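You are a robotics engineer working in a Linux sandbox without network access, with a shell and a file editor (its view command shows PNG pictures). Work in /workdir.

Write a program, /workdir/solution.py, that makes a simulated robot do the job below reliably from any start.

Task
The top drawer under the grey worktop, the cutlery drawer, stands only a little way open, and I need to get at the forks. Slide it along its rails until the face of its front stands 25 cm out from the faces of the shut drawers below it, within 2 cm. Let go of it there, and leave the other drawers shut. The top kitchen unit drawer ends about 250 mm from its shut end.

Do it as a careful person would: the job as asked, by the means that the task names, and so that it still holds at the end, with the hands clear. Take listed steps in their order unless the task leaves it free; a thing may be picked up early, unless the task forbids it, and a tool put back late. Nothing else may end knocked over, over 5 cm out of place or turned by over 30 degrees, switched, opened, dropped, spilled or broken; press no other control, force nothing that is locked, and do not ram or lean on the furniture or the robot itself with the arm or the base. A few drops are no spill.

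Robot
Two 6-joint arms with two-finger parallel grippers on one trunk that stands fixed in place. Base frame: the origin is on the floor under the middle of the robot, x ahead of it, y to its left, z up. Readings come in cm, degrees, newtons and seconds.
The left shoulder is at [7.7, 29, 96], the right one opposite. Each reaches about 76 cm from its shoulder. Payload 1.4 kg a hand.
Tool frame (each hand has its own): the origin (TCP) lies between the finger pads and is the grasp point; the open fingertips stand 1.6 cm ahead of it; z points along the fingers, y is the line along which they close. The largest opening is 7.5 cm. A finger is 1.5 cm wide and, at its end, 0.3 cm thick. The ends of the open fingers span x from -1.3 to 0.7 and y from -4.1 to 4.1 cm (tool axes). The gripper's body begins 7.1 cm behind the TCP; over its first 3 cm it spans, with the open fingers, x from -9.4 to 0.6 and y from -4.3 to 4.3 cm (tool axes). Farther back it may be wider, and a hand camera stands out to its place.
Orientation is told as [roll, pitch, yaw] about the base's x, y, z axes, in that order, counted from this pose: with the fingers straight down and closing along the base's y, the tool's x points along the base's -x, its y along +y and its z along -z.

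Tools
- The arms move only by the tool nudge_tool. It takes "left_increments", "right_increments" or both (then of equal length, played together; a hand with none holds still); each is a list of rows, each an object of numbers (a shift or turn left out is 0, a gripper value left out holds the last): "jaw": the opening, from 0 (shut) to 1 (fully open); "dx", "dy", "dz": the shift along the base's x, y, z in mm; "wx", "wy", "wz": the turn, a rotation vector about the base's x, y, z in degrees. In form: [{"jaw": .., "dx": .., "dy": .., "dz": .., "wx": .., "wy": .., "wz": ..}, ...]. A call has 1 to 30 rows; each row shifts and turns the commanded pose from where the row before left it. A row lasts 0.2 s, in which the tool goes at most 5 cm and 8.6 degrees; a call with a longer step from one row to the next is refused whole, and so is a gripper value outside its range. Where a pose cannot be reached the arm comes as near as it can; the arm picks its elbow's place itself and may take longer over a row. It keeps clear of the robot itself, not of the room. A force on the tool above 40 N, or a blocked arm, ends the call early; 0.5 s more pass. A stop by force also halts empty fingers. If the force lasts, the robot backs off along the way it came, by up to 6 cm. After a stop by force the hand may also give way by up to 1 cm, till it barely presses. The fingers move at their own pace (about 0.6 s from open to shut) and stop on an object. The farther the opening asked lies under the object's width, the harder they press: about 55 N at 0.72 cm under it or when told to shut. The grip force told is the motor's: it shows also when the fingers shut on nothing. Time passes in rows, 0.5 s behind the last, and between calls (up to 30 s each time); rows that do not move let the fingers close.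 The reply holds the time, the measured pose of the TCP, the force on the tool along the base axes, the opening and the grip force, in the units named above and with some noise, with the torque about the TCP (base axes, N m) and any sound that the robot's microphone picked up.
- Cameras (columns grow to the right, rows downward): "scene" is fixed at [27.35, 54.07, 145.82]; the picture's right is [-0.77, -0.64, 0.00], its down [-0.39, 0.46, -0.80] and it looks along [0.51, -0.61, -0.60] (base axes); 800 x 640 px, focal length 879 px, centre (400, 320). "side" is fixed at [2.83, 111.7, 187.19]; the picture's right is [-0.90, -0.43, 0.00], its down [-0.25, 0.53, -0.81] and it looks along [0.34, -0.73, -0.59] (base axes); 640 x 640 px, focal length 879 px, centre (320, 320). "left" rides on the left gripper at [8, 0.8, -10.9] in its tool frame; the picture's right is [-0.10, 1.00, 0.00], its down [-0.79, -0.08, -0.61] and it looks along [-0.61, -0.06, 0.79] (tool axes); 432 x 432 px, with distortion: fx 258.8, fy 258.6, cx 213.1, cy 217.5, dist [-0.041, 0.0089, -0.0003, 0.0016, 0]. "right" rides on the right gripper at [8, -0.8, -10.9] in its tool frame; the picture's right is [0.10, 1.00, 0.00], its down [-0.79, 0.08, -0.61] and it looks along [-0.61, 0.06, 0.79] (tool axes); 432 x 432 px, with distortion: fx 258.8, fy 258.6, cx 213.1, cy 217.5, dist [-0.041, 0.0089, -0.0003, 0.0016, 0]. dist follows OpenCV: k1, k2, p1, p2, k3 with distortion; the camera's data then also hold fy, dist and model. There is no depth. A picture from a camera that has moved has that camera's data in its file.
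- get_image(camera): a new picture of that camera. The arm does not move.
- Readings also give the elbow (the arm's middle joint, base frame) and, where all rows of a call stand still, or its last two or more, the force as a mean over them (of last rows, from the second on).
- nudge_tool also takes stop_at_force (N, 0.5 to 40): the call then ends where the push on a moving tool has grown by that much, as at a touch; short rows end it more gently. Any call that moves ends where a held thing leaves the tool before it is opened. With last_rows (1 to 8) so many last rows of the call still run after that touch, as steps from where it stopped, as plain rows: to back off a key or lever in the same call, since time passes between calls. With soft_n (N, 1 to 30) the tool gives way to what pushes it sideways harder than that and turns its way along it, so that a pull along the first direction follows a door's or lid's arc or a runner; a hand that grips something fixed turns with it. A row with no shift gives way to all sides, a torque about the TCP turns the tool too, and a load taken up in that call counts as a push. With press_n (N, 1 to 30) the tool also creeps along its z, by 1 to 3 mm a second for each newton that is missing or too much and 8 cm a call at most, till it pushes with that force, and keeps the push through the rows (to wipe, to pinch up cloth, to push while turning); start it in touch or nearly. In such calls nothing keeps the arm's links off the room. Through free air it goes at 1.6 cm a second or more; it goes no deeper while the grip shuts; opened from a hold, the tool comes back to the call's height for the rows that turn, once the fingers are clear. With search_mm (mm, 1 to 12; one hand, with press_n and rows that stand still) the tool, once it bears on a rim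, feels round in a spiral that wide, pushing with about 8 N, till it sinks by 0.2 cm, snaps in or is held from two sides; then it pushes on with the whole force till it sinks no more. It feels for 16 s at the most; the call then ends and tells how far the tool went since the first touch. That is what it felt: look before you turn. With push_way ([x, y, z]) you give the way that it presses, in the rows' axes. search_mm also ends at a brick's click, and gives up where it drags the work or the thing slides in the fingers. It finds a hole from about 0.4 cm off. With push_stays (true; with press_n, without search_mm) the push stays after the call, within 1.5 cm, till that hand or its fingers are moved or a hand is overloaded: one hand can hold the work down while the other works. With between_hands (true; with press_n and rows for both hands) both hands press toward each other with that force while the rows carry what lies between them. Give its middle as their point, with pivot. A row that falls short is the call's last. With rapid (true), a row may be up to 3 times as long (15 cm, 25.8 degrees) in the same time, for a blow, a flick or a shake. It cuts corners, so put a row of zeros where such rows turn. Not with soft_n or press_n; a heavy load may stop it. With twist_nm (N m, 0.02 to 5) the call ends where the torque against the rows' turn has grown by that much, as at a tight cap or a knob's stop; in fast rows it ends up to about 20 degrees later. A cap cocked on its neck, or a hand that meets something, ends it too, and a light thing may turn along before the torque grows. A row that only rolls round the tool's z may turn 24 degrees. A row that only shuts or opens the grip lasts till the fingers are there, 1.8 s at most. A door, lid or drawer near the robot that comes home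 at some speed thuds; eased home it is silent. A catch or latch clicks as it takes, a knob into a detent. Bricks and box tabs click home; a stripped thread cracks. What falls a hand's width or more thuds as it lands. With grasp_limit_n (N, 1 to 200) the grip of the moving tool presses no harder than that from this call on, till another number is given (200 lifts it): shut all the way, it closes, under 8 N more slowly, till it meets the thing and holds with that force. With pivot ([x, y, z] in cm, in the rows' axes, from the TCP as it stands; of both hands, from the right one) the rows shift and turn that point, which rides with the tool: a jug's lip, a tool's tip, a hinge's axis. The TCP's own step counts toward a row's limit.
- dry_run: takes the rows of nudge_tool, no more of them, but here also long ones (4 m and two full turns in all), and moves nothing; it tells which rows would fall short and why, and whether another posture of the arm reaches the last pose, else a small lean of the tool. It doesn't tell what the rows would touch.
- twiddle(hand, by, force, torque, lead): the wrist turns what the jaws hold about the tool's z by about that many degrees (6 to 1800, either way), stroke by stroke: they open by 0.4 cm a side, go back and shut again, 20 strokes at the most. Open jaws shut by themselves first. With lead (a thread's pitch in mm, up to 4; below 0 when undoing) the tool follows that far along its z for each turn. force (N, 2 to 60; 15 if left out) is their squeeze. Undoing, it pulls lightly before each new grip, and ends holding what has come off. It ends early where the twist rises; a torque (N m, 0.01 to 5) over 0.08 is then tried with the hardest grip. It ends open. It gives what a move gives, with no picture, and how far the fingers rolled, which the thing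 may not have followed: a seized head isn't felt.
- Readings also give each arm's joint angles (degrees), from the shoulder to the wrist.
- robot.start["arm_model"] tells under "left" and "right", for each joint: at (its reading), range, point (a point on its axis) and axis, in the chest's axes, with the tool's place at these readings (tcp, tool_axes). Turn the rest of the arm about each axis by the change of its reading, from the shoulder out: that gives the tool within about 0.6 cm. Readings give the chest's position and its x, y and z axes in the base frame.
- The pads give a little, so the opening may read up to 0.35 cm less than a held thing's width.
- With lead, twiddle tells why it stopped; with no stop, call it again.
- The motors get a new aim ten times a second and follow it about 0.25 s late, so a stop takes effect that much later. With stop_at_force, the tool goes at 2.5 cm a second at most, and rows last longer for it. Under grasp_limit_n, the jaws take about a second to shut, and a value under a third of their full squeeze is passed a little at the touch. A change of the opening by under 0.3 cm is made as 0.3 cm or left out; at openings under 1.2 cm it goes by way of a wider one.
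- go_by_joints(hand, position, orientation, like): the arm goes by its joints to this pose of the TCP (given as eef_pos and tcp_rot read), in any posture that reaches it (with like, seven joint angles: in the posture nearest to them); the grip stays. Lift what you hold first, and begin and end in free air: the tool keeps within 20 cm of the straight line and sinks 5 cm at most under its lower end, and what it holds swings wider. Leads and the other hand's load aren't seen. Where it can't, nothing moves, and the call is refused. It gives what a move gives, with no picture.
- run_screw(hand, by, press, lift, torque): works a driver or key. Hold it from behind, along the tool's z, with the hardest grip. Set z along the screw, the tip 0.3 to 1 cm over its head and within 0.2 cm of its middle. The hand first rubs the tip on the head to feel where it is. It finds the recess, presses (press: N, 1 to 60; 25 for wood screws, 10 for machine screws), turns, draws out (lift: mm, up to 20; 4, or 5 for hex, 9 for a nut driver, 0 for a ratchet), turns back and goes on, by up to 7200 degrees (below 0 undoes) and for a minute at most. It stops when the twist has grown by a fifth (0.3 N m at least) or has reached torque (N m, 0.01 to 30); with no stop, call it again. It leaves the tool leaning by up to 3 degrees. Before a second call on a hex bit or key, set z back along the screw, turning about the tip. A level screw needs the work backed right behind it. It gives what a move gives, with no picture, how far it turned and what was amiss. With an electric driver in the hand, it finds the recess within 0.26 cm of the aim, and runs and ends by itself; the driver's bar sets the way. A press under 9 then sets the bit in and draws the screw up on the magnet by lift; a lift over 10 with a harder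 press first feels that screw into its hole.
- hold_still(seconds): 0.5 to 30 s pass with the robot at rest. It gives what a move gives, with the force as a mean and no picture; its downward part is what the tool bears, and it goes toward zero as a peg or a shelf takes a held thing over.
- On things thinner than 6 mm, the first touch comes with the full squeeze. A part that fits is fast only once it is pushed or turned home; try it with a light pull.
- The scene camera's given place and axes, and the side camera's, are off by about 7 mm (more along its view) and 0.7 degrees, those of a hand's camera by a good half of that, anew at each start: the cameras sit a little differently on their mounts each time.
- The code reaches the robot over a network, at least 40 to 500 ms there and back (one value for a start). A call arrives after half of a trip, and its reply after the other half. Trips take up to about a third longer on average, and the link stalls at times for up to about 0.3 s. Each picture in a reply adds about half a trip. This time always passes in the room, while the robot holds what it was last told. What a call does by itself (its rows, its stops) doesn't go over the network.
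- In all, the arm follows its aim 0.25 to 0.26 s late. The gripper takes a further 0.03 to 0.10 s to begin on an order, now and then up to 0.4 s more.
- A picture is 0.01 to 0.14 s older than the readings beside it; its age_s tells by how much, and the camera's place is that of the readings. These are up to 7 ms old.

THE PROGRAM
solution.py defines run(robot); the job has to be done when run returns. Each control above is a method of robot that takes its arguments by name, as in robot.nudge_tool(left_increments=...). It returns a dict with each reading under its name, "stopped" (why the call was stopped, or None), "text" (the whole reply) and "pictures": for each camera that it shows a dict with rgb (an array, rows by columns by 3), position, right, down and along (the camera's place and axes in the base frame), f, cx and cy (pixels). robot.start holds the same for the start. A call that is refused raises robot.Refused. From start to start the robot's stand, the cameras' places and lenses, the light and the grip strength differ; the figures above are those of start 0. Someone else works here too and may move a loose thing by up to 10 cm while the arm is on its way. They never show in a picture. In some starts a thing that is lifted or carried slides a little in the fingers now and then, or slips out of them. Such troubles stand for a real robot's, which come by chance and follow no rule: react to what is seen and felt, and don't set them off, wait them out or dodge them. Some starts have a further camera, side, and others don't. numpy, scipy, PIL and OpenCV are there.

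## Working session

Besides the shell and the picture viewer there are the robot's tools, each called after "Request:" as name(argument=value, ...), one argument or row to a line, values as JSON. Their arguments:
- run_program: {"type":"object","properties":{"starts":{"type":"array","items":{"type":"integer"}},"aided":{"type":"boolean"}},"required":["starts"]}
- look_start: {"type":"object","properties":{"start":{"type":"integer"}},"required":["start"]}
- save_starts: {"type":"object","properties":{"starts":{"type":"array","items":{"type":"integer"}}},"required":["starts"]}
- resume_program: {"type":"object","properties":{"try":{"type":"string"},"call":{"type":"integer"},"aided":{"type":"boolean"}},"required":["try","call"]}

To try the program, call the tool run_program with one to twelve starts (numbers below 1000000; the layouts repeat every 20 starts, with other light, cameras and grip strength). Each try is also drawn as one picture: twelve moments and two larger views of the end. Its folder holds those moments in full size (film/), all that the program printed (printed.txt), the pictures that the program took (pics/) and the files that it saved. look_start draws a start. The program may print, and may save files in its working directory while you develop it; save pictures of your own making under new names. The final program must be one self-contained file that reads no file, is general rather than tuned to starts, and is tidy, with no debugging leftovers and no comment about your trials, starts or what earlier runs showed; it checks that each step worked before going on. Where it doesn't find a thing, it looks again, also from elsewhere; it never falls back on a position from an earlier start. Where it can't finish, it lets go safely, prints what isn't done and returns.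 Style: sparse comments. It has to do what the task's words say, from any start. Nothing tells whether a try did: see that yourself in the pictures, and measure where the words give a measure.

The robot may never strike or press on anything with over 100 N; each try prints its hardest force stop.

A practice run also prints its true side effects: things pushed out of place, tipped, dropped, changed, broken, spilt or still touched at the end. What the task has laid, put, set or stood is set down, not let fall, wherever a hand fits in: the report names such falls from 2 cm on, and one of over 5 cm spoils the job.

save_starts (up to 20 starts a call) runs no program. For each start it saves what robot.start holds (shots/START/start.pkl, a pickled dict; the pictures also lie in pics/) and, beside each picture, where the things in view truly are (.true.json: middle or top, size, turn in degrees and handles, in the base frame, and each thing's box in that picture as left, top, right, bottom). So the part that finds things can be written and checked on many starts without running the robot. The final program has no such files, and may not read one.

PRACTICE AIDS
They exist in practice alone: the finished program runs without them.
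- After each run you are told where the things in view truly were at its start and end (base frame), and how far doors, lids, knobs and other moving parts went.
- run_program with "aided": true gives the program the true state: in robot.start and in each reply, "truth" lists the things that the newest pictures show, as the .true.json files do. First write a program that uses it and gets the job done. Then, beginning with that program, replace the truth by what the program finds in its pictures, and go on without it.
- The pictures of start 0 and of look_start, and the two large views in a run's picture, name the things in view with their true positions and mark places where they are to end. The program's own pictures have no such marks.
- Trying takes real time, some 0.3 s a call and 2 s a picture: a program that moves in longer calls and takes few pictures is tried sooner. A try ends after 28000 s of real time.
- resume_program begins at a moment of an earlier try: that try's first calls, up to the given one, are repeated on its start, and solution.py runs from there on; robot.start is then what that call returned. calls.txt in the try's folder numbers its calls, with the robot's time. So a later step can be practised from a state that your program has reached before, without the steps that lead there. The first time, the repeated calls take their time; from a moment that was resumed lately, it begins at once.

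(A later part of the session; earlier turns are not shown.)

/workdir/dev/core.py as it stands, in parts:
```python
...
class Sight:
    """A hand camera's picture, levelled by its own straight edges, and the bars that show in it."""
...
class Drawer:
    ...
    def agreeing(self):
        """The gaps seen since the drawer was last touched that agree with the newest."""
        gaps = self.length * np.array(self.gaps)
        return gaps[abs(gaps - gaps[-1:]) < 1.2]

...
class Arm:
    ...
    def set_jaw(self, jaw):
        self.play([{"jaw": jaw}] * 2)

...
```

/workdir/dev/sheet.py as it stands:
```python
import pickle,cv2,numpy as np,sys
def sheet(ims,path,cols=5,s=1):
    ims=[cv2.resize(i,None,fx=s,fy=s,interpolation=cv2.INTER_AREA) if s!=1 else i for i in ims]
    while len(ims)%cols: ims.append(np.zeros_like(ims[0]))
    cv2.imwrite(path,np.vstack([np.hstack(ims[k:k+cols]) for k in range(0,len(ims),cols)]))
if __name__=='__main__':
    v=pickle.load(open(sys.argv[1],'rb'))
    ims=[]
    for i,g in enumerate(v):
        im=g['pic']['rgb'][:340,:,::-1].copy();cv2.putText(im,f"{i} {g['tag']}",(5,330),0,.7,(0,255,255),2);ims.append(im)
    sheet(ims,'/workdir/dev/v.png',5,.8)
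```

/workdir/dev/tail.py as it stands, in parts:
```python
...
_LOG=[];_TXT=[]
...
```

```bash
cd /workdir; cat dev/core.py; echo ------; cat dev/tail.py; ls runs
```

```text
"""Slides the open top drawer by its bar handle until it stands 25 cm out from the shut drawers below.

The left hand's camera measures how far the top handle stands out from the like handles under it.
Lengths are in cm. A place "at the drawer" is (out, left, up) from the middle of the top handle.
"""
import cv2
import numpy as np
from scipy import ndimage
from scipy.optimize import least_squares
from scipy.spatial.transform import Rotation

GOAL = 25.0
GOOD_ENOUGH = 1.0
ROUNDS = 4

UP = np.array([0.0, 0.0, 1.0])
FINGERS_DOWN = np.diag([-1.0, 1.0, -1.0])
LEFT_SHOULDER = np.array([7.7, 29.0, 96.0])
REACH = 76.0
RIGHT_REST = np.array([27.0, -33.0, 104.0])
# The open gripper in its own camera's picture, with room for the play of the mount.
GRIPPER_OUTLINE = np.array([(0, 432), (0, 315), (92, 228), (128, 174), (166, 174), (172, 305), (268, 305),
                            (264, 162), (306, 162), (348, 218), (432, 275), (432, 432)])
ABOVE_FINGERS = np.array([0.0, -0.31, 1.0])
BAR_SLIMNESS = 0.028
GRASP_DIP = np.radians(20)
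GRASP_JAW = 0.8


class Unfinished(Exception):
    pass


def unit(vector):
    return np.asarray(vector, float) / np.linalg.norm(vector)


def direction(heading, dip=0.0):
    return np.array([np.cos(heading) * np.cos(dip), np.sin(heading) * np.cos(dip), -np.sin(dip)])


def frame(first, second):
    first = unit(first)
    second = unit(second - first * (first @ second))
    return np.column_stack([first, second, np.cross(first, second)])


def drawer_axes(facing):
    ahead = direction(facing)
    return np.column_stack([-ahead, np.cross(UP, ahead), UP])


def camera_axes(picture):
    return Rotation.from_matrix(np.column_stack([picture["right"], picture["down"], picture["along"]])).as_matrix()


class Sight:
    """A hand camera's picture, levelled by its own straight edges, and the bars that show in it."""

    def __init__(self, picture, facing):
        self.rgb = picture["rgb"]
        self.position = np.array(picture["position"], float)
        self.camera = camera_axes(picture)
        self.f = picture["f"]
        self.lens = np.array([[self.f, 0, picture["cx"]], [0, picture.get("fy", self.f), picture["cy"]], [0, 0, 1]])
        self.dist = np.array(picture.get("dist", np.zeros(5)), float)
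        self.free = np.full(self.rgb.shape[:2], 255, np.uint8)
        cv2.fillPoly(self.free, [GRIPPER_OUTLINE], 0)
        self.axes = self.find_axes(facing)
        bars = np.empty((0, 4)) if self.axes is None else self.find_bars()
        elevation, right, left, self.contrast = bars.T
        span = 1 / (left - right)
        # Where the camera is from each bar, in lengths of that bar.
        self.places = np.column_stack([(span + BAR_SLIMNESS) * np.cos(elevation), -span * (left + right) / 2,
                                       -(span + BAR_SLIMNESS) * np.sin(elevation)])
        self.place, self.gap, self.shut_count = self.find_open_drawer()

    def rays(self, pixels):
        flat = cv2.undistortPoints(np.array(pixels, float).reshape(-1, 1, 2), self.lens, self.dist)[:, 0]
        return np.column_stack([flat, np.ones(len(flat))]) @ self.camera.T

    def find_axes(self, facing):
        """The fronts' out, left and up as the arm's readings would have them, from vanishing directions."""
        grey = cv2.cvtColor(self.rgb, cv2.COLOR_RGB2GRAY)
        lines = cv2.createLineSegmentDetector().detect(np.uint8(255 * np.sqrt(grey / max(grey.max(), 1))))[0]
        if lines is None:
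            return None
        lines = lines.reshape(-1, 2, 2)
        length = np.linalg.norm(lines[:, 0] - lines[:, 1], axis=1)
        middle = np.clip(lines.mean(1).astype(int), 0, np.array(grey.shape[::-1]) - 1)
        keep = (length > 15) & (self.free[middle[:, 1], middle[:, 0]] > 0)
        if keep.sum() < 6:
            return None
        lines, length = lines[keep], length[keep]
        normals = np.cross(self.rays(lines[:, 0]), self.rays(lines[:, 1]))
        normals /= np.linalg.norm(normals, axis=1, keepdims=True)

        headings, dips = np.meshgrid(facing + np.radians(np.arange(45, 135, 0.5)), np.radians(np.arange(-10, 10, 0.5)))
        tries = direction(headings.ravel(), dips.ravel()).T
        left = tries[np.argmax(np.exp(-(tries @ normals.T / 0.012) ** 2) @ length)]
        for _ in range(8):
            miss = normals @ left
            weight = (length / (1 + (2 * miss * length) ** 2)) ** 2 * (abs(miss) < 0.04)
            best = np.linalg.eigh((normals.T * weight) @ normals)[1][:, 0]
            left = best if best @ left > 0 else -best

        _, up, ahead = frame(left, UP).T
        leans = np.radians(np.arange(-10, 10, 0.05))
        tries = np.outer(np.cos(leans), up) + np.outer(np.sin(leans), ahead)
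        upright = abs(normals @ left) > 0.3
        votes = np.exp(-(tries @ normals[upright].T / 0.01) ** 2) @ length[upright]
        if votes.max() > 80:
            up = tries[np.argmax(votes)]
        return np.column_stack([np.cross(up, left), left, up])

    def unroll(self):
        """The picture on a cylinder about the fronts' level direction: a row to an elevation, a column to a slant."""
        out, left, up = self.axes.T
        elevations = np.arange(-1.3, 0.6, 1 / self.f)
        slants = np.arange(-1.3, 1.3, 1 / self.f)
        radial = np.outer(np.sin(elevations), up) - np.outer(np.cos(elevations), out)
        rays = (radial[:, None] + slants[None, :, None] * left) @ self.camera
        x, y = np.moveaxis(rays[..., :2] / np.maximum(rays[..., 2:], 0.05), 2, 0)
        k1, k2, p1, p2, k3 = self.dist
        r2 = x * x + y * y
        gain = 1 + r2 * (k1 + r2 * (k2 + r2 * k3))
        columns = self.lens[0, 0] * (x * gain + 2 * p1 * x * y + p2 * (r2 + 2 * x * x)) + self.lens[0, 2]
        rows = self.lens[1, 1] * (y * gain + 2 * p2 * x * y + p1 * (r2 + 2 * y * y)) + self.lens[1, 2]
        maps = np.float32(np.clip(columns, -9, 9999)), np.float32(np.clip(rows, -9, 9999))
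        image = cv2.remap(np.float32(self.rgb), *maps, cv2.INTER_LINEAR, borderMode=cv2.BORDER_REPLICATE)
        seen = (cv2.remap(self.free, *maps, cv2.INTER_NEAREST) > 0) & (r2 < 2)
        return image, seen, elevations, slants

    def find_bars(self):
        """Stretches of a row whose cross profile sets in at one end, lasts, and stops at the other.

        Each is its elevation, the slants of its right and left ends, and its contrast.
        """
        image, seen, elevations, slants = self.unroll()
        half, reach = 5, 6
        blue = np.log(image[..., 2] + 15)
        detail = blue - ndimage.gaussian_filter1d(blue, 3, axis=0)
        mean = ndimage.uniform_filter1d(detail, 2 * reach - 1, axis=1)
        step = np.roll(mean, -reach, 1) - np.roll(mean, reach, 1)
        energy = np.sqrt(ndimage.gaussian_filter1d(step ** 2, 2.5, axis=0))
        clear = ndimage.minimum_filter(seen, (5, 15), mode="constant")
        clear[:half] = clear[-half:] = clear[:, :3 * reach] = clear[:, -3 * reach:] = False
        ends = np.argwhere((energy == ndimage.maximum_filter(energy, (5, 9))) & (energy > 0.06) & clear)

        bars = []
        for first_row, first in ends:
            for last_row, last in ends[(abs(ends[:, 0] - first_row) <= 3) & (ends[:, 1] > first + 35)]:
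                row = (first_row + last_row) // 2
                band = slice(row - half, row + half + 1)
                rise, fall = step[band, first], -step[band, last]
                if unit(rise) @ unit(fall) < 0.5 or not seen[row, first:last].all():
                    continue
                profile = (rise + fall) / 2
                trace = profile @ detail[band] / (profile @ profile)
                beside = max(trace[first - 2 * reach:first - 2].mean(), trace[last + 3:last + 2 * reach].mean())
                lasting = ndimage.uniform_filter1d(trace, 9)[first + 5:last - 4].min() - beside
                contrast = np.linalg.norm(profile) * min(1, lasting)
                if lasting > 0.4 and contrast > 0.3:
                    bars.append((np.average(elevations[band], weights=profile ** 2),
                                 slants[0] + self.bar_end(image[band], first, 1) / self.f,
                                 slants[0] + self.bar_end(image[band], last, -1) / self.f, contrast))
        distinct = []
        for bar in sorted(bars, key=lambda bar: -bar[3]):
            if all(abs(bar[0] - other[0]) > 0.08 * (bar[2] - bar[1]) or bar[2] < other[1] or bar[1] > other[2]
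                   for other in distinct):
                distinct.append(bar)
        return np.reshape(distinct, (-1, 4))

    @staticmethod
    def bar_end(strip, near, inward):
        """The column at which a strip stops looking like the plain front beside the bar."""
        columns = near + inward * np.arange(-10, 13)
        strip = strip[:, columns] - strip[:, columns].mean(0)
        change = np.linalg.norm(strip - strip[:, 1:6].mean(1, keepdims=True), axis=(0, 2))
        level = np.median(change[13:]) / 2 + np.median(change[:6]) / 4
        i = 6 + int(np.argmax(change[6:] > level))
        return columns[i - 1] + inward * np.clip((level - change[i - 1]) / max(change[i] - change[i - 1], 1e-6), 0, 1)

    def find_open_drawer(self):
        """A bar that stands out over a plumb row of its like: the camera's place from it, the gap, the row's count."""
        best, found = 0, (None, None, 0)
        for place, contrast in zip(self.places, self.contrast):
            gap, aside, drop = (self.places - place).T
            below = (abs(aside) < 0.07) & (drop > 0.4) & (drop < 3) & (gap > 0.06) & (gap < 1.8)
            for anchor in gap[below]:
                row = below & (abs(gap - anchor) < 0.08)
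                score = contrast + self.contrast[row].sum()
                if score > best:
                    weights = np.linalg.norm(self.places[row], axis=1) ** -4
                    best, found = score, (place, np.average(gap[row], weights=weights), row.sum())
        return found


class Drawer:
    """Where the drawer is and how large its handle, fitted to the camera's places over all sights."""

    def __init__(self, sight):
        self.sights, self.gaps, self.reckoned = [], [], None
        self.add(sight)

    def add(self, sight):
        if not sight.shut_count:
            return False
        sights = self.sights + [sight]
        cameras = np.array([s.position for s in sights])
        places = np.array([s.place + [s.gap, 0, 0] for s in sights])
        out = np.mean([s.axes[:, 0] for s in sights], axis=0)
        facing = np.arctan2(-out[1], -out[0])

        def misses(x):
            return x[:3] + x[4] * places @ drawer_axes(x[3]).T - cameras

        # The handle's usual length only stands in until a second sight gives the scale.
        usual = 18.0
        x = least_squares(lambda x: np.r_[misses(x).ravel() / 0.3, (x[3] - facing) / 0.04, (x[4] - usual) / 8],
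                          np.r_[cameras[0] - usual * drawer_axes(facing) @ places[0], facing, usual]).x
        if self.sights and (abs(misses(x)).max() > 1.3 or not 8 < x[4] < 40):
            return False
        self.sights = sights
        self.shut, self.facing, self.length = x[:3], x[3], x[4]
        self.axes = drawer_axes(self.facing)
        self.gaps.append(sight.gap)
        self.expected = sight.gap
        return True

    def agreeing(self):
        """The gaps seen since the drawer was last touched that agree with the newest."""
        gaps = self.length * np.array(self.gaps)
        return gaps[abs(gaps - gaps[-1:]) < 1.2]

    def opening(self):
        """The opening as seen, averaged with the arm's reckoning where the two agree."""
        seen = self.agreeing().mean()
        if self.reckoned is not None and abs(seen - self.reckoned) < 1.2:
            return (seen + self.reckoned) / 2
        return seen

    def moved(self, distance, held):
        self.reckoned = self.opening() + distance if held else None
        self.gaps = []
        self.expected += distance / self.length

    def at(self, place=(0, 0, 0)):
        return self.shut + self.axes @ np.add(place, [self.length * self.expected, 0, 0])

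    def skew(self, sight=None):
        """Turns true directions into those of the arm's readings."""
        return (sight or self.sights[-1]).axes @ self.axes.T


class Arm:
    def __init__(self, robot, hand):
        self.robot, self.hand, self.reading = robot, hand, robot.start
        self.at_handle = False
        picture = robot.start["pictures"][hand]
        self.camera_offset = self.tool.T @ (picture["position"] - self.position)
        self.camera_turn = self.tool.T @ camera_axes(picture)

    @property
    def position(self):
        return np.array(self.reading[f"{self.hand}_eef_pos"], float)

    @property
    def tool(self):
        return Rotation.from_euler("xyz", self.reading[f"{self.hand}_tcp_rot"], degrees=True).as_matrix() @ FINGERS_DOWN

    @property
    def width(self):
        return self.reading[f"{self.hand}_width"]

    @property
    def holds_bar(self):
        return 0.5 < self.width < 2.5

    def play(self, rows):
        for first in range(0, len(rows), 30):
            self.reading = self.robot.nudge_tool(**{f"{self.hand}_increments": rows[first:first + 30]})
            if self.reading["stopped"]:
                return False
        return True

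    def shift(self, by, turn=(0, 0, 0), step=3.0):
        count = int(max(1, np.ceil(np.linalg.norm(by) / step), np.ceil(np.linalg.norm(turn) / 7)))
        row = dict(zip(("dx", "dy", "dz", "wx", "wy", "wz"), (np.r_[10 * by, turn] / count).tolist()))
        return self.play([row] * count + [{"dx": 0.0}])

    def move(self, position, tool, step=3.0):
        turn = Rotation.from_matrix(tool @ self.tool.T).as_rotvec(degrees=True)
        return self.shift(position - self.position, turn, step)

    def set_jaw(self, jaw):
        self.play([{"jaw": jaw}] * 2)

    def look(self, position, camera, facing):
        tool = camera @ self.camera_turn.T
        if not self.move(position - tool @ self.camera_offset, tool):
            raise Unfinished(f"the arm was stopped on its way ({self.reading['stopped']})")
        return Sight(self.robot.get_image(camera=self.hand)["pictures"][self.hand], facing)

    def let_go(self):
        if self.at_handle:
            self.set_jaw(GRASP_JAW)
            if self.width < 4:
                self.set_jaw(1.0)
            if self.width < 4:
                raise Unfinished("the fingers do not open")
            self.shift(-8 * self.tool[:, 2], step=1.5)
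            self.at_handle = False
            self.set_jaw(1.0)


def aim(heading, dip):
    """Camera axes with the camera under the gripper and that direction just clear of the fingertips."""
    way = direction(heading, dip)
    return frame(way, np.cross(UP, way)) @ frame(ABOVE_FINGERS, np.array([1.0, 0, 0])).T


def look_from(arm, drawer, position):
    out, _, up = (position - drawer.at()) @ drawer.axes
    for extra_dip in np.radians([0, -6, 6]):
        camera = drawer.skew() @ aim(drawer.facing, np.arctan2(up, out) + extra_dip)
        if drawer.add(arm.look(position, camera, drawer.facing)):
            return True
    return False


def survey(arm, drawer, wanted):
    """Looks from places spread before the drawer until enough sights agree on its opening."""
    for out, left in ((48, 12), (34, 12), (34, -11), (48, -11), (41, 0), (38, 6), (44, -5)):
        room = (LEFT_SHOULDER - drawer.at()) @ drawer.axes[:, 0] - 19
        out = max(min(out, room), 31)
        look_from(arm, drawer, drawer.at((out, left, 0.42 * out)))
        if len(drawer.agreeing()) >= wanted:
            break
    return len(drawer.agreeing()) >= 2


def find_drawer(arm):
    """Searches from above the worktop's height, and goes nearer only once a step aside has given the range."""
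    for heading in np.radians([-30, 0, -55, 30]):
        for dip in np.radians([28, 20, 36]):
            position = LEFT_SHOULDER + drawer_axes(heading) @ [-22, 8, 7]
            sight = arm.look(position, aim(heading, dip), heading)
            if sight.shut_count < 2:
                continue
            drawer = Drawer(sight)
            if not look_from(arm, drawer, position - np.copysign(18, sight.place[1]) * drawer.axes[:, 1]):
                continue
            if np.linalg.norm(drawer.at() - LEFT_SHOULDER) < REACH + 10 and survey(arm, drawer, 6):
                return drawer
    raise Unfinished("no open drawer was found within reach")


def sight_handle(arm, drawer):
    """Looks at the handle along the fingers; gives its place in the arm's readings, and their skew there."""
    left = drawer.axes[:, 1]
    for view in ((26, 12, 7), (29, 13, 9), (27, 9, 5)):
        position = drawer.at(view)
        way = drawer.at((0, drawer.length / 2, 0)) - position
        camera = frame(way, np.cross(way, left)) @ frame([0, -0.6, 1], np.array([1.0, 0, 0])).T
        sight = arm.look(position, drawer.skew() @ camera, drawer.facing)
        offsets = drawer.length * sight.places @ drawer.axes.T
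        near = np.linalg.norm(sight.position - offsets - drawer.at(), axis=1) < 3
        if near.any():
            skew = drawer.skew(sight)
            offset = offsets[np.argmax(sight.contrast * near)]
            return arm.position + skew.T @ (sight.position - arm.position) - offset, skew
    return None, None


def take_handle(arm, drawer):
    handle, skew = sight_handle(arm, drawer)
    if handle is None:
        return False
    along = direction(drawer.facing, GRASP_DIP)
    left = drawer.axes[:, 1]
    tool = skew @ np.column_stack([left, np.cross(along, left), along])
    arm.set_jaw(GRASP_JAW)
    arm.at_handle = True
    for back, step in ((5, 2.0), (0, 0.8)):
        if not arm.move(handle - back * along, tool, step):
            return False
    short = (handle - arm.position) @ along
    if abs(short) > 0.5:
        arm.shift(short * along, step=0.5)
    if np.linalg.norm(handle - arm.position) > 2.5:
        return False
    arm.set_jaw(0.0)
    return arm.holds_bar


def slide(arm, drawer, distance):
    """Moves the held handle along the rails, making up for what the soft arm trails."""
    out = drawer.axes[:, 0]
    start, done, stops = arm.position, 0.0, 0
    for _ in range(6):
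        if abs(distance - done) < 0.25 or stops == 2:
            break
        stops += not arm.shift((distance - done) * out, step=0.4 if stops else 0.8)
        if not arm.holds_bar:
            break
        done = (arm.position - start) @ out
    drawer.moved(done, arm.holds_bar)
    if stops == 2 and abs(done) < 1:
        raise Unfinished("the drawer does not give way")


def open_drawer(arm):
    drawer = find_drawer(arm)
    for _ in range(ROUNDS):
        if abs(GOAL - drawer.opening()) <= GOOD_ENOUGH:
            break
        distance = GOAL - drawer.opening()
        if take_handle(arm, drawer):
            slide(arm, drawer, distance)
        else:
            drawer.moved(0, False)
        arm.let_go()
        if not survey(arm, drawer, 3):
            drawer = find_drawer(arm)
    if abs(GOAL - drawer.opening()) > GOOD_ENOUGH:
        raise Unfinished(f"the drawer still stands {drawer.opening():.1f} cm out")
    return drawer.opening()


def run(robot):
    left, right = Arm(robot, "left"), Arm(robot, "right")
    try:
        right.move(RIGHT_REST, right.tool)
        print(f"The top drawer stands {open_drawer(left):.1f} cm out from the shut ones.")
    except (Unfinished, robot.Refused) as reason:
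        print(f"Not done: the top drawer is not known to stand {GOAL:.0f} cm out; {reason}.")
        try:
            left.let_go()
        except (Unfinished, robot.Refused) as reason:
            print(f"The left hand is not clear of the handle: {reason}.")
------


import pickle
_LOG=[];_TXT=[]
_run=run
_look,_add,_play=Arm.look,Drawer.add,Arm.play
def look(self,position,camera,facing):
    s=_look(self,position,camera,facing)
    _TXT.append(f"look miss={np.round(s.position-position,1)} turn={Rotation.from_matrix(s.camera@camera.T).magnitude()*57.3:.1f} bars={len(s.places)} gap={None if s.gap is None else round(s.gap*20,2)} q={self.reading['left_joint angles']}")
    return s
def add(self,s):
    ok=_add(self,s)
    _TXT.append(f"  add {ok} L={self.length:.2f} yaw={np.degrees(self.facing):.1f} H={np.round(self.at(),1)}")
    return ok
def play(self,rows):
    ok=_play(self,rows);r=self.reading
    if self.at_handle or not ok: _TXT.append(f"  play {len(rows)} p={self.position} F={r[self.hand+'_wrist_force']} w={self.width} stop={r['stopped']}")
    return ok
Arm.look,Drawer.add,Arm.play=look,add,play
class Spy:
    def __init__(s,r): s._r=r
    def __getattr__(s,k): return getattr(s._r,k)
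    def get_image(s,camera):
        g=s._r.get_image(camera=camera);_LOG.append(g['pictures'][camera]);return g
def run(robot):
    try: _run(Spy(robot))
    finally:
        pickle.dump(_LOG,open('pics.pkl','wb'));open('log.txt','w').write('\n'.join(_TXT)+'\n')
002_start0
003_start0
003_start1
004_start0
004_start1
004_start2
004_start3
004_start4
004_start5
004_start6
004_start7
004_start8
004_start9
005_start20
005_start21
005_start22
```

```bash
cd /workdir; python3 - <<'E'
s=open('dev/core.py').read()
s=s.replace("((48, 12), (34, 12), (34, -11), (48, -11), (41, 0), (38, 6), (44, -5))","((48, 12), (41, 0), (48, -11), (34, -11), (34, 0), (35, 12), (44, 6), (44, -5))")
open('dev/core.py','w').write(s)
E
cat dev/core.py dev/tail.py > solution.py; python3 -c "import solution"
```

```text
(no output)
```

Request:
run_program(
  starts=[23,24,25,26,27,28],
)

```text
start 23: the program ran to its end; ended at 53 s after 34 calls; force stops 0; side effects: none; picture: runs/006_start23/film.png
truly, at the start (base frame, cm): top kitchen unit drawer middle [90.9, -18.6, 77.8], slid to 12.0 (shut 0.0, open 47.5)
truly, at the end (base frame, cm): top kitchen unit drawer middle [81.6, -9.3, 77.8], slid to 25.17 (shut 0.0, open 47.5)
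truly, parts that move: top kitchen unit drawer slides from 0 (shut) to 475 (open) mm: 120 at the start, 120 to 251.7 on the way, 251.7 at the end; second kitchen unit drawer slides from 0 (shut) to 475 (open) mm: 0 at the start, 0 to 0 on the way, 0 at the end
The top drawer stands 24.8 cm out from the shut ones.

start 24: the program ran to its end; ended at 52 s after 30 calls; force stops 0; side effects: none; picture: runs/006_start24/film.png
truly, at the start (base frame, cm): top kitchen unit drawer middle [83.8, -18.6, 77.8], slid to 12.0 (shut 0.0, open 47.5)
truly, at the end (base frame, cm): top kitchen unit drawer middle [74.8, -9.5, 77.8], slid to 24.83 (shut 0.0, open 47.5); spoon middle [56.4, -21.8, 76.8], turned -45.0 degrees; fork middle [64.1, -14.2, 77.0], turned -43.0 degrees; fork middle [66.9, -11.3, 77.0], turned -44.0 degrees; fork middle [61.2, -17.0, 77.0], turned -42.0 degrees; fork middle [69.8, -8.4, 77.0], turned -45.0 degrees
truly, parts that move: top kitchen unit drawer slides from 0 (shut) to 475 (open) mm: 120 at the start, 120 to 248.3 on the way, 248.3 at the end; second kitchen unit drawer slides from 0 (shut) to 475 (open) mm: 0 at the start, 0 to 0 on the way, 0 at the end
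The top drawer stands 25.2 cm out from the shut ones.

start 25: the program ran to its end; ended at 56 s after 30 calls; force stops 0; side effects: none; picture: runs/006_start25/film.png
truly, at the start (base frame, cm): top kitchen unit drawer middle [87.4, -22.2, 77.8], slid to 12.0 (shut 0.0, open 47.5)
truly, at the end (base frame, cm): top kitchen unit drawer middle [78.3, -13.1, 77.8], slid to 24.79 (shut 0.0, open 47.5); spoon middle [60.0, -25.4, 76.8], turned -45.0 degrees
truly, parts that move: top kitchen unit drawer slides from 0 (shut) to 475 (open) mm: 120 at the start, 120 to 247.9 on the way, 247.9 at the end; second kitchen unit drawer slides from 0 (shut) to 475 (open) mm: 0 at the start, 0 to 0 on the way, 0 at the end
The top drawer stands 24.9 cm out from the shut ones.

start 26: the program ran to its end; ended at 41 s after 30 calls; force stops 0; side effects: none; picture: runs/006_start26/film.png
truly, at the start (base frame, cm): top kitchen unit drawer middle [90.9, -18.6, 77.8], slid to 12.0 (shut 0.0, open 47.5)
truly, at the end (base frame, cm): top kitchen unit drawer middle [82.0, -9.7, 77.8], slid to 24.6 (shut 0.0, open 47.5)
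truly, parts that move: top kitchen unit drawer slides from 0 (shut) to 475 (open) mm: 120 at the start, 120 to 246 on the way, 246 at the end; second kitchen unit drawer slides from 0 (shut) to 475 (open) mm: 0 at the start, 0 to 0 on the way, 0 at the end
The top drawer stands 25.1 cm out from the shut ones.

start 27: the program ran to its end; ended at 49 s after 30 calls; force stops 0; side effects: none; picture: runs/006_start27/film.png
truly, at the start (base frame, cm): top kitchen unit drawer middle [83.8, -18.6, 77.8], slid to 12.0 (shut 0.0, open 47.5)
truly, at the end (base frame, cm): top kitchen unit drawer middle [74.7, -9.5, 77.8], slid to 24.91 (shut 0.0, open 47.5); spoon middle [56.3, -21.8, 76.8], turned -45.0 degrees; fork middle [64.0, -14.1, 77.0], turned -43.0 degrees; fork middle [61.1, -17.0, 77.0], turned -42.0 degrees; fork middle [66.9, -11.3, 77.0], turned -44.0 degrees; fork middle [69.8, -8.4, 77.0], turned -45.0 degrees
truly, parts that move: top kitchen unit drawer slides from 0 (shut) to 475 (open) mm: 120 at the start, 120 to 249.1 on the way, 249.1 at the end; second kitchen unit drawer slides from 0 (shut) to 475 (open) mm: 0 at the start, 0 to 0 on the way, 0 at the end
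The top drawer stands 24.8 cm out from the shut ones.

start 28: the program ran to its end; ended at 54 s after 30 calls; force stops 0; side effects: none; picture: runs/006_start28/film.png
truly, at the start (base frame, cm): top kitchen unit drawer middle [87.4, -22.2, 77.8], slid to 12.0 (shut 0.0, open 47.5)
truly, at the end (base frame, cm): top kitchen unit drawer middle [78.3, -13.1, 77.8], slid to 24.87 (shut 0.0, open 47.5); spoon middle [59.9, -25.4, 76.8], turned -45.0 degrees
truly, parts that move: top kitchen unit drawer slides from 0 (shut) to 475 (open) mm: 120 at the start, 119.9 to 248.7 on the way, 248.7 at the end; second kitchen unit drawer slides from 0 (shut) to 475 (open) mm: 0 at the start, 0 to 0 on the way, 0 at the end
The top drawer stands 25.2 cm out from the shut ones.
```

```bash
cd /workdir; for s in 23 24 28; do echo == $s; cut -c1-150 runs/006_start$s/log.txt; done
```

```text
== 23
look miss=[-0.  -0.1  0. ] turn=0.6 bars=5 gap=14.2 q=[14.4, -2.3, 0.0, 108.8, 33.6, 79.9, -6.1]
  add True L=18.00 yaw=-45.2 H=[70.   1.2 81.9]
look miss=[-0.5 -0.   0.3] turn=0.7 bars=5 gap=12.24 q=[-6.1, 23.5, 0.0, 75.4, 50.8, 57.0, -35.8]
  add True L=19.30 yaw=-40.6 H=[76.   2.  80.3]
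look miss=[0.2 0.1 0.2] turn=0.5 bars=6 gap=12.14 q=[-11.9, 36.8, 0.0, 60.3, 54.8, 52.2, -41.5]
  add True L=19.45 yaw=-40.9 H=[76.3  1.5 80.1]
look miss=[ 0.2  0.1 -0.7] turn=1.2 bars=4 gap=12.0 q=[5.7, 27.6, 0.0, 85.2, 29.9, 61.3, -23.7]
  add True L=19.28 yaw=-41.7 H=[75.4  1.1 80.2]
look miss=[0.2 0.  0.6] turn=1.2 bars=4 gap=13.49 q=[14.9, -2.2, 0.0, 112.9, 26.9, 68.6, -15.6]
  add True L=19.42 yaw=-41.5 H=[74.6  1.9 80. ]
look miss=[-0.7  0.1  0.1] turn=0.7 bars=3 gap=12.17 q=[23.1, 25.3, 0.0, 95.0, 16.9, 73.6, -9.2]
  add True L=19.45 yaw=-42.8 H=[74.7  0.1 80. ]
look miss=[ 0.1 -0.4  0.4] turn=0.7 bars=3 gap=12.26 q=[11.8, 39.3, 0.0, 71.9, 27.8, 66.3, -18.2]
  add True L=19.45 yaw=-42.8 H=[74.7  0.2 80. ]
look miss=[-0.4 -0.2 -0.6] turn=1.0 bars=3 gap=11.87 q=[0.3, 66.9, 0.0, 21.6, 57.7, 59.0, -28.9]
  add True L=19.41 yaw=-42.6 H=[74.9  0.1 79.9]
look miss=[0.4 0.3 1.1] turn=1.0 bars=3 gap=11.96 q=[10.3, 53.0, 0.0, 99.0, -41.5, 57.7, -94.1]
  play 8 p=[70.69  2.04 80.83] F=[-8.0, 2.9, 2.9] w=6.01 stop=None
  play 8 p=[74.55 -0.83 79.06] F=[-4.6, 3.0, 2.2] w=6.01 stop=None
  play 2 p=[74.57 -0.89 79.24] F=[-4.9, 2.2, 1.9] w=1.19 stop=None
  play 18 p=[65.43  8.27 79.09] F=[10.5, -2.5, 0.1] w=1.19 stop=None
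  play 2 p=[65.25  8.43 79.05] F=[7.8, -2.2, 0.4] w=1.19 stop=None
  play 2 p=[64.61  8.54 78.14] F=[2.8, 0.0, -1.0] w=6.05 stop=None
  play 7 p=[59.06 13.71 80.01] F=[4.2, -1.9, -5.8] w=6.05 stop=None
look miss=[-0.2 -0.1  1.3] turn=2.0 bars=5 gap=24.67 q=[-12.2, 34.1, 0.0, 74.1, 45.3, 53.9, -42.6]
  add True L=19.57 yaw=-42.6 H=[66.   8.5 79.7]
look miss=[ 0.2  0.  -0.3] turn=1.3 bars=4 gap=25.2 q=[-2.4, 13.7, 0.0, 106.9, 26.1, 56.2, -30.9]
  add True L=19.59 yaw=-42.6 H=[65.6  8.8 79.7]
look miss=[-0.2 -0.   0.2] turn=0.1 bars=3 gap=25.28 q=[13.6, -3.0, 0.0, 126.2, 16.1, 67.0, -16.9]
  add True L=19.63 yaw=-43.0 H=[65.4  8.7 79.7]
== 24
look miss=[-0.  -0.2  0.1] turn=0.6 bars=7 gap=12.2 q=[14.6, -2.3, 0.0, 108.7, 33.8, 80.2, -6.1]
  add True L=18.00 yaw=-45.7 H=[63.2  0.4 81.5]
look miss=[-0.3 -0.  -0.2] turn=0.8 bars=6 gap=12.23 q=[-5.2, 21.8, 0.0, 79.1, 46.3, 58.8, -36.7]
  add True L=19.79 yaw=-44.8 H=[66.8 -1.4 79.3]
look miss=[ 0.2 -0.   0.4] turn=0.7 bars=4 gap=12.16 q=[-7.1, 21.9, 0.0, 88.8, 34.5, 55.5, -37.6]
  add True L=19.68 yaw=-44.4 H=[66.8 -1.  79.6]
look miss=[-0.   0.3 -0.3] turn=0.9 bars=4 gap=11.93 q=[8.6, 8.1, 0.0, 112.0, 18.1, 65.3, -23.0]
  add True L=19.78 yaw=-44.6 H=[67.  -1.4 79.4]
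look miss=[0.3 0.  0.3] turn=0.9 bars=5 gap=12.05 q=[24.2, -12.1, 0.0, 127.8, 16.3, 76.1, -10.9]
  add True L=20.07 yaw=-43.9 H=[67.7 -1.6 79.1]
look miss=[-0.6  0.4  0.1] turn=0.6 bars=3 gap=11.92 q=[30.0, 13.3, 0.0, 114.2, 4.4, 79.4, -6.3]
  add True L=20.10 yaw=-44.5 H=[67.5 -2.1 79.1]
look miss=[-0.2 -0.2  0. ] turn=0.9 bars=2 gap=12.0 q=[15.7, 51.8, 0.0, 118.0, -66.3, 63.1, -91.7]
  play 7 p=[63.31  1.21 82.45] F=[-5.1, 2.7, 3.3] w=6.01 stop=None
  play 8 p=[66.53 -2.32 80.85] F=[-5.2, 3.3, 3.6] w=6.01 stop=None
  play 2 p=[66.58 -2.37 81.02] F=[0.8, -0.4, 0.2] w=1.08 stop=None
  play 18 p=[57.96  6.48 80.79] F=[6.4, -1.4, -0.8] w=1.08 stop=None
  play 2 p=[57.54  6.86 80.79] F=[5.5, -1.3, -0.2] w=1.08 stop=None
  play 2 p=[57.57  6.96 80.82] F=[0.6, -0.1, -0.6] w=5.98 stop=None
  play 7 p=[51.21 12.09 81.33] F=[2.2, -1.2, -3.8] w=5.98 stop=None
look miss=[-0.2  0.3  0.8] turn=1.7 bars=3 gap=24.94 q=[-8.1, 21.7, 0.0, 100.2, 21.9, 53.4, -37.4]
  add True L=20.20 yaw=-44.4 H=[58.3  7.1 79. ]
look miss=[ 0.2 -0.  -0.3] turn=1.3 bars=3 gap=24.87 q=[5.9, 6.5, 0.0, 123.7, 9.0, 63.3, -24.7]
  add True L=20.17 yaw=-44.4 H=[58.3  7.  79.1]
look miss=[-0.2  0.2  0.2] turn=0.1 bars=3 gap=25.6 q=[24.5, -8.2, 0.0, 137.9, 3.5, 76.3, -10.6]
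  add True L=20.11 yaw=-44.0 H=[58.   7.7 79.1]
== 28
look miss=[-0.1 -0.2  0. ] turn=0.5 bars=5 gap=12.43 q=[14.7, -2.4, 0.0, 108.9, 33.5, 80.2, -5.8]
  add True L=18.00 yaw=-43.2 H=[67.4 -1.4 82. ]
look miss=[-0.3  0.2  0.2] turn=0.8 bars=7 gap=12.13 q=[-7.7, 22.4, 0.0, 76.9, 48.6, 55.7, -34.5]
  add True L=19.63 yaw=-43.8 H=[70.6 -4.4 80. ]
look miss=[0.  0.3 0.5] turn=0.5 bars=6 gap=11.86 q=[-7.1, 24.4, 0.0, 79.9, 41.7, 55.2, -33.3]
  add True L=19.53 yaw=-43.7 H=[70.7 -4.4 80.1]
look miss=[-0.1 -0.2 -0.9] turn=1.3 bars=5 gap=11.95 q=[12.6, 18.7, 0.0, 99.2, 20.9, 66.3, -15.6]
  add True L=19.66 yaw=-44.2 H=[70.4 -4.9 79.9]
look miss=[0.3 0.  0.5] turn=1.1 bars=5 gap=11.87 q=[23.9, -8.1, 0.0, 119.5, 22.2, 74.3, -6.7]
  add True L=19.85 yaw=-44.8 H=[70.3 -5.6 79.7]
look miss=[-0.9  0.3  0.1] turn=0.6 bars=4 gap=11.97 q=[31.3, 22.9, 0.0, 99.7, 11.3, 79.6, -0.9]
  add True L=20.00 yaw=-45.1 H=[70.2 -6.  79.6]
look miss=[-0.2 -0.2 -0.2] turn=0.5 bars=3 gap=12.07 q=[19.9, 54.1, 0.0, 105.2, -54.0, 68.9, -87.5]
  play 7 p=[66.56 -1.97 81.66] F=[-4.4, 3.0, 2.7] w=5.99 stop=None
  play 8 p=[69.65 -5.59 79.54] F=[-7.1, 3.2, 2.5] w=5.99 stop=None
  play 2 p=[69.86 -5.76 80.  ] F=[-0.4, 1.6, 2.0] w=1.1 stop=None
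  play 18 p=[61.02  3.22 79.81] F=[5.7, -3.0, -1.0] w=1.1 stop=None
  play 2 p=[60.81  3.46 79.8 ] F=[5.9, -2.4, -0.5] w=1.1 stop=None
  play 2 p=[60.13  3.76 78.62] F=[0.9, -0.7, -1.7] w=5.98 stop=None
  play 7 p=[54.49  8.84 80.5 ] F=[2.0, -1.5, -3.0] w=5.98 stop=None
look miss=[ 0.  -0.   1.2] turn=2.4 bars=4 gap=24.82 q=[-7.2, 23.0, 0.0, 91.9, 30.7, 55.4, -33.8]
  add True L=20.07 yaw=-44.9 H=[61.3  3.1 79.5]
look miss=[-0.   0.1 -0.2] turn=0.9 bars=3 gap=26.1 q=[5.1, 5.6, 0.0, 118.1, 17.2, 61.7, -21.4]
  add True L=19.94 yaw=-44.9 H=[60.4  4.  79.7]
look miss=[-0.2  0.   0.2] turn=0.3 bars=3 gap=25.52 q=[23.5, -8.2, 0.0, 132.7, 10.7, 74.1, -7.1]
  add True L=19.96 yaw=-44.4 H=[61.   3.7 79.7]
```

View /workdir/runs/006_start24/film.png

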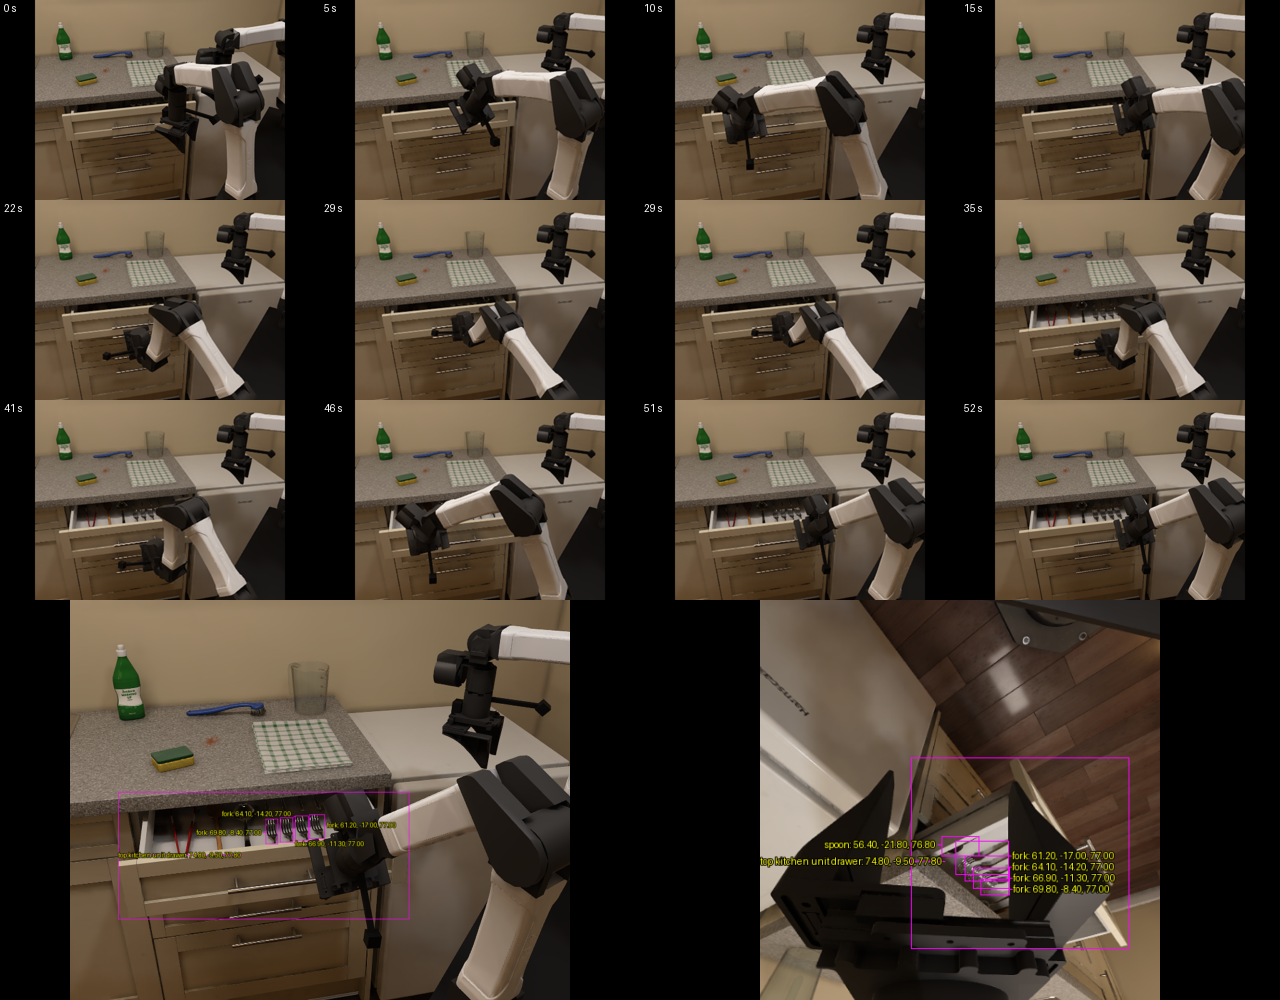

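```bash
cd /workdir/dev; cat show.py; python3 show.py 006_start23:0,3,6 006_start28:8
```

```text
import pickle,sys,cv2,numpy as np,core
from sheet import sheet
np.set_printoptions(precision=2,suppress=True,linewidth=170)
def draw(p,facing=-.78,label=''):
    S=core.Sight(p,facing)
    image,seen,el,sl=S.unroll()
    im=image[...,::-1].astype(np.uint8).copy();im[~seen]//=2;im[~seen,2]+=40
    for b in S.find_bars():
        y=int(round((b[0]+1.3)*S.f));x1,x2=[int(round((t+1.3)*S.f)) for t in b[1:3]]
        for x in (x1,x2): cv2.line(im,(x,y-5),(x,y+5),(0,255,0),1)
        cv2.putText(im,'%.2f'%b[3],(x2+3,y+3),0,.35,(0,255,255),1)
    im=im[80:310,130:540].copy();cv2.putText(im,label,(3,14),0,.5,(255,255,255),1)
    return S,im
if __name__=='__main__':
    ims=[]
    for a in sys.argv[1:]:
        r,ks=a.split(':');P=pickle.load(open(f'/workdir/runs/{r}/pics.pkl','rb'))
        for k in ks.split(','):
            S,im=draw(P[int(k)],label=f'{r} {k}');ims.append(im)
            print(r,k,[p.round(2).tolist() for p in S.places])
    sheet(ims,'/workdir/dev/v.png',4,1)
006_start23 0 [[3.06, -0.63, 2.59], [2.47, -0.63, 1.17], [3.16, -0.63, 3.2], [3.19, -0.63, 1.94], [4.36, -5.89, 5.34]]
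006_start23 3 [[2.68, 0.06, 2.28], [2.08, 0.05, 0.86], [2.68, 0.06, 1.56], [3.3, 1.2, 2.81]]
006_start23 6 [[1.72, -0.01, 0.76], [2.33, -0.02, 2.19], [2.34, -0.02, 1.47]]
006_start28 8 [[1.86, -0.0, 0.76], [3.18, -0.0, 2.25], [3.14, -0.01, 2.74]]
```

View /workdir/dev/v.png

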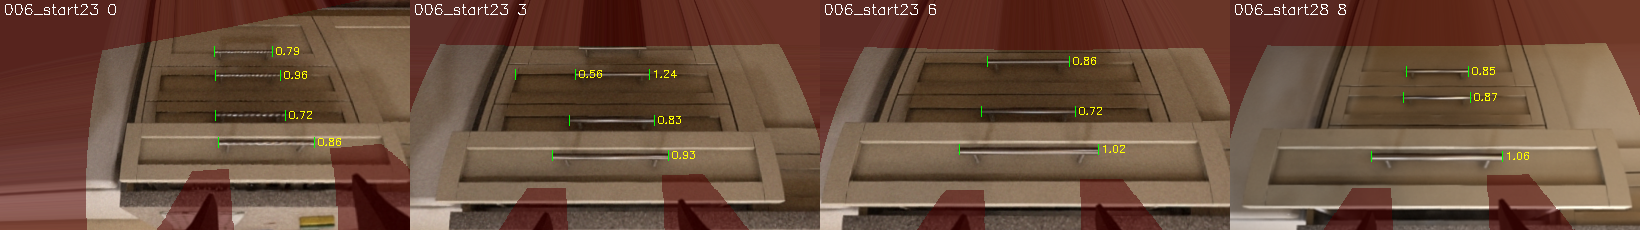

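```bash
cd /workdir; python3 - <<'E'
s=open('dev/core.py').read()
old='''        """The gaps seen since the drawer was last touched that agree with the newest."""
        gaps = self.length * np.array(self.gaps)
        return gaps[abs(gaps - gaps[-1:]) < 1.2]
'''
new='''        """The largest group of like gaps seen since the drawer was last touched."""
        gaps = self.length * np.array(self.gaps[::-1])
        return max((gaps[abs(gaps - gap) < 1.0] for gap in gaps), key=len, default=gaps)
'''
assert old in s
s=s.replace(old,new)
s=s.replace("seen = self.agreeing().mean()","seen = np.median(self.agreeing())")
open('dev/core.py','w').write(s)
E
cat > dev/fault.py <<'E'


# practice only: first grasp closes on air, first pull is 3 cm too long
_sh,_sl=sight_handle,slide
_N={'s':0,'p':0}
def sight_handle(arm,drawer):
    h,k=_sh(arm,drawer);_N['s']+=1
    if _N['s']==1 and h is not None: h=h+4*drawer.axes[:,0]
    return h,k
def slide(arm,drawer,distance):
    _N['p']+=1
    _sl(arm,drawer,distance+(3 if _N['p']==1 else 0))
E
cat dev/core.py dev/tail.py dev/fault.py > solution.py; python3 -c "import solution"
```

```text
(no output)
```

Request:
run_program(
  starts=[29,30,31],
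)

```text
start 29: the program ran to its end; ended at 94 s after 64 calls; force stops 0; side effects: none; picture: runs/007_start29/film.png
truly, at the start (base frame, cm): top kitchen unit drawer middle [90.9, -18.6, 77.8], slid to 12.0 (shut 0.0, open 47.5)
truly, at the end (base frame, cm): top kitchen unit drawer middle [81.9, -9.6, 77.8], slid to 24.67 (shut 0.0, open 47.5)
truly, parts that move: top kitchen unit drawer slides from 0 (shut) to 475 (open) mm: 120 at the start, 120 to 278.3 on the way, 246.7 at the end; second kitchen unit drawer slides from 0 (shut) to 475 (open) mm: 0 at the start, 0 to 0 on the way, 0 at the end
The top drawer stands 24.8 cm out from the shut ones.

start 30: the program ran to its end; ended at 93 s after 62 calls; force stops 0; side effects: none; picture: runs/007_start30/film.png
truly, at the start (base frame, cm): top kitchen unit drawer middle [83.8, -18.6, 77.8], slid to 12.0 (shut 0.0, open 47.5)
truly, at the end (base frame, cm): top kitchen unit drawer middle [74.9, -9.6, 77.8], slid to 24.66 (shut 0.0, open 47.5); spoon middle [56.5, -22.0, 76.8], turned -45.0 degrees; fork middle [64.2, -14.3, 77.0], turned -43.0 degrees; fork middle [61.3, -17.2, 77.0], turned -42.0 degrees; fork middle [67.1, -11.4, 77.0], turned -44.0 degrees; fork middle [69.9, -8.5, 77.0], turned -45.0 degrees
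truly, parts that move: top kitchen unit drawer slides from 0 (shut) to 475 (open) mm: 120 at the start, 119.8 to 276.4 on the way, 246.6 at the end; second kitchen unit drawer slides from 0 (shut) to 475 (open) mm: 0 at the start, 0 to 0 on the way, 0 at the end
The top drawer stands 24.9 cm out from the shut ones.

start 31: the program ran to its end; ended at 91 s after 63 calls; force stops 0; side effects: none; picture: runs/007_start31/film.png
truly, at the start (base frame, cm): top kitchen unit drawer middle [87.4, -22.2, 77.8], slid to 12.0 (shut 0.0, open 47.5)
truly, at the end (base frame, cm): top kitchen unit drawer middle [78.5, -13.3, 77.8], slid to 24.51 (shut 0.0, open 47.5); spoon middle [60.2, -25.6, 76.8], turned -45.0 degrees
truly, parts that move: top kitchen unit drawer slides from 0 (shut) to 475 (open) mm: 120 at the start, 120 to 276.3 on the way, 245.1 at the end; second kitchen unit drawer slides from 0 (shut) to 475 (open) mm: 0 at the start, 0 to 0 on the way, 0 at the end
The top drawer stands 25.0 cm out from the shut ones.
```

```bash
cd /workdir; cat > dev/fault2.py <<'E'


# practice only: the first three looks are black, the bar is lost in mid-pull
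_lk=Arm.look
_N={'l':0,'s':0}
def _blind(self,position,camera,facing):
    s=_lk(self,position,camera,facing);_N['l']+=1
    if _N['l']<=3:
        p=dict(_LOG[-1]);p['rgb']=p['rgb']*0;return Sight(p,facing)
    return s
Arm.look=_blind
_shift=Arm.shift
def _slip(self,by,turn=(0,0,0),step=3.0):
    if self.holds_bar and np.linalg.norm(by)>8 and not _N['s']:
        _N['s']=1
        _shift(self,by*.5,turn,step);self.set_jaw(.6);ok=_shift(self,by*.5,turn,step);self.set_jaw(0.);return ok
    return _shift(self,by,turn,step)
Arm.shift=_slip
E
cat dev/core.py dev/tail.py dev/fault2.py > solution.py; python3 -c "import solution"
```

```text
(no output)
```

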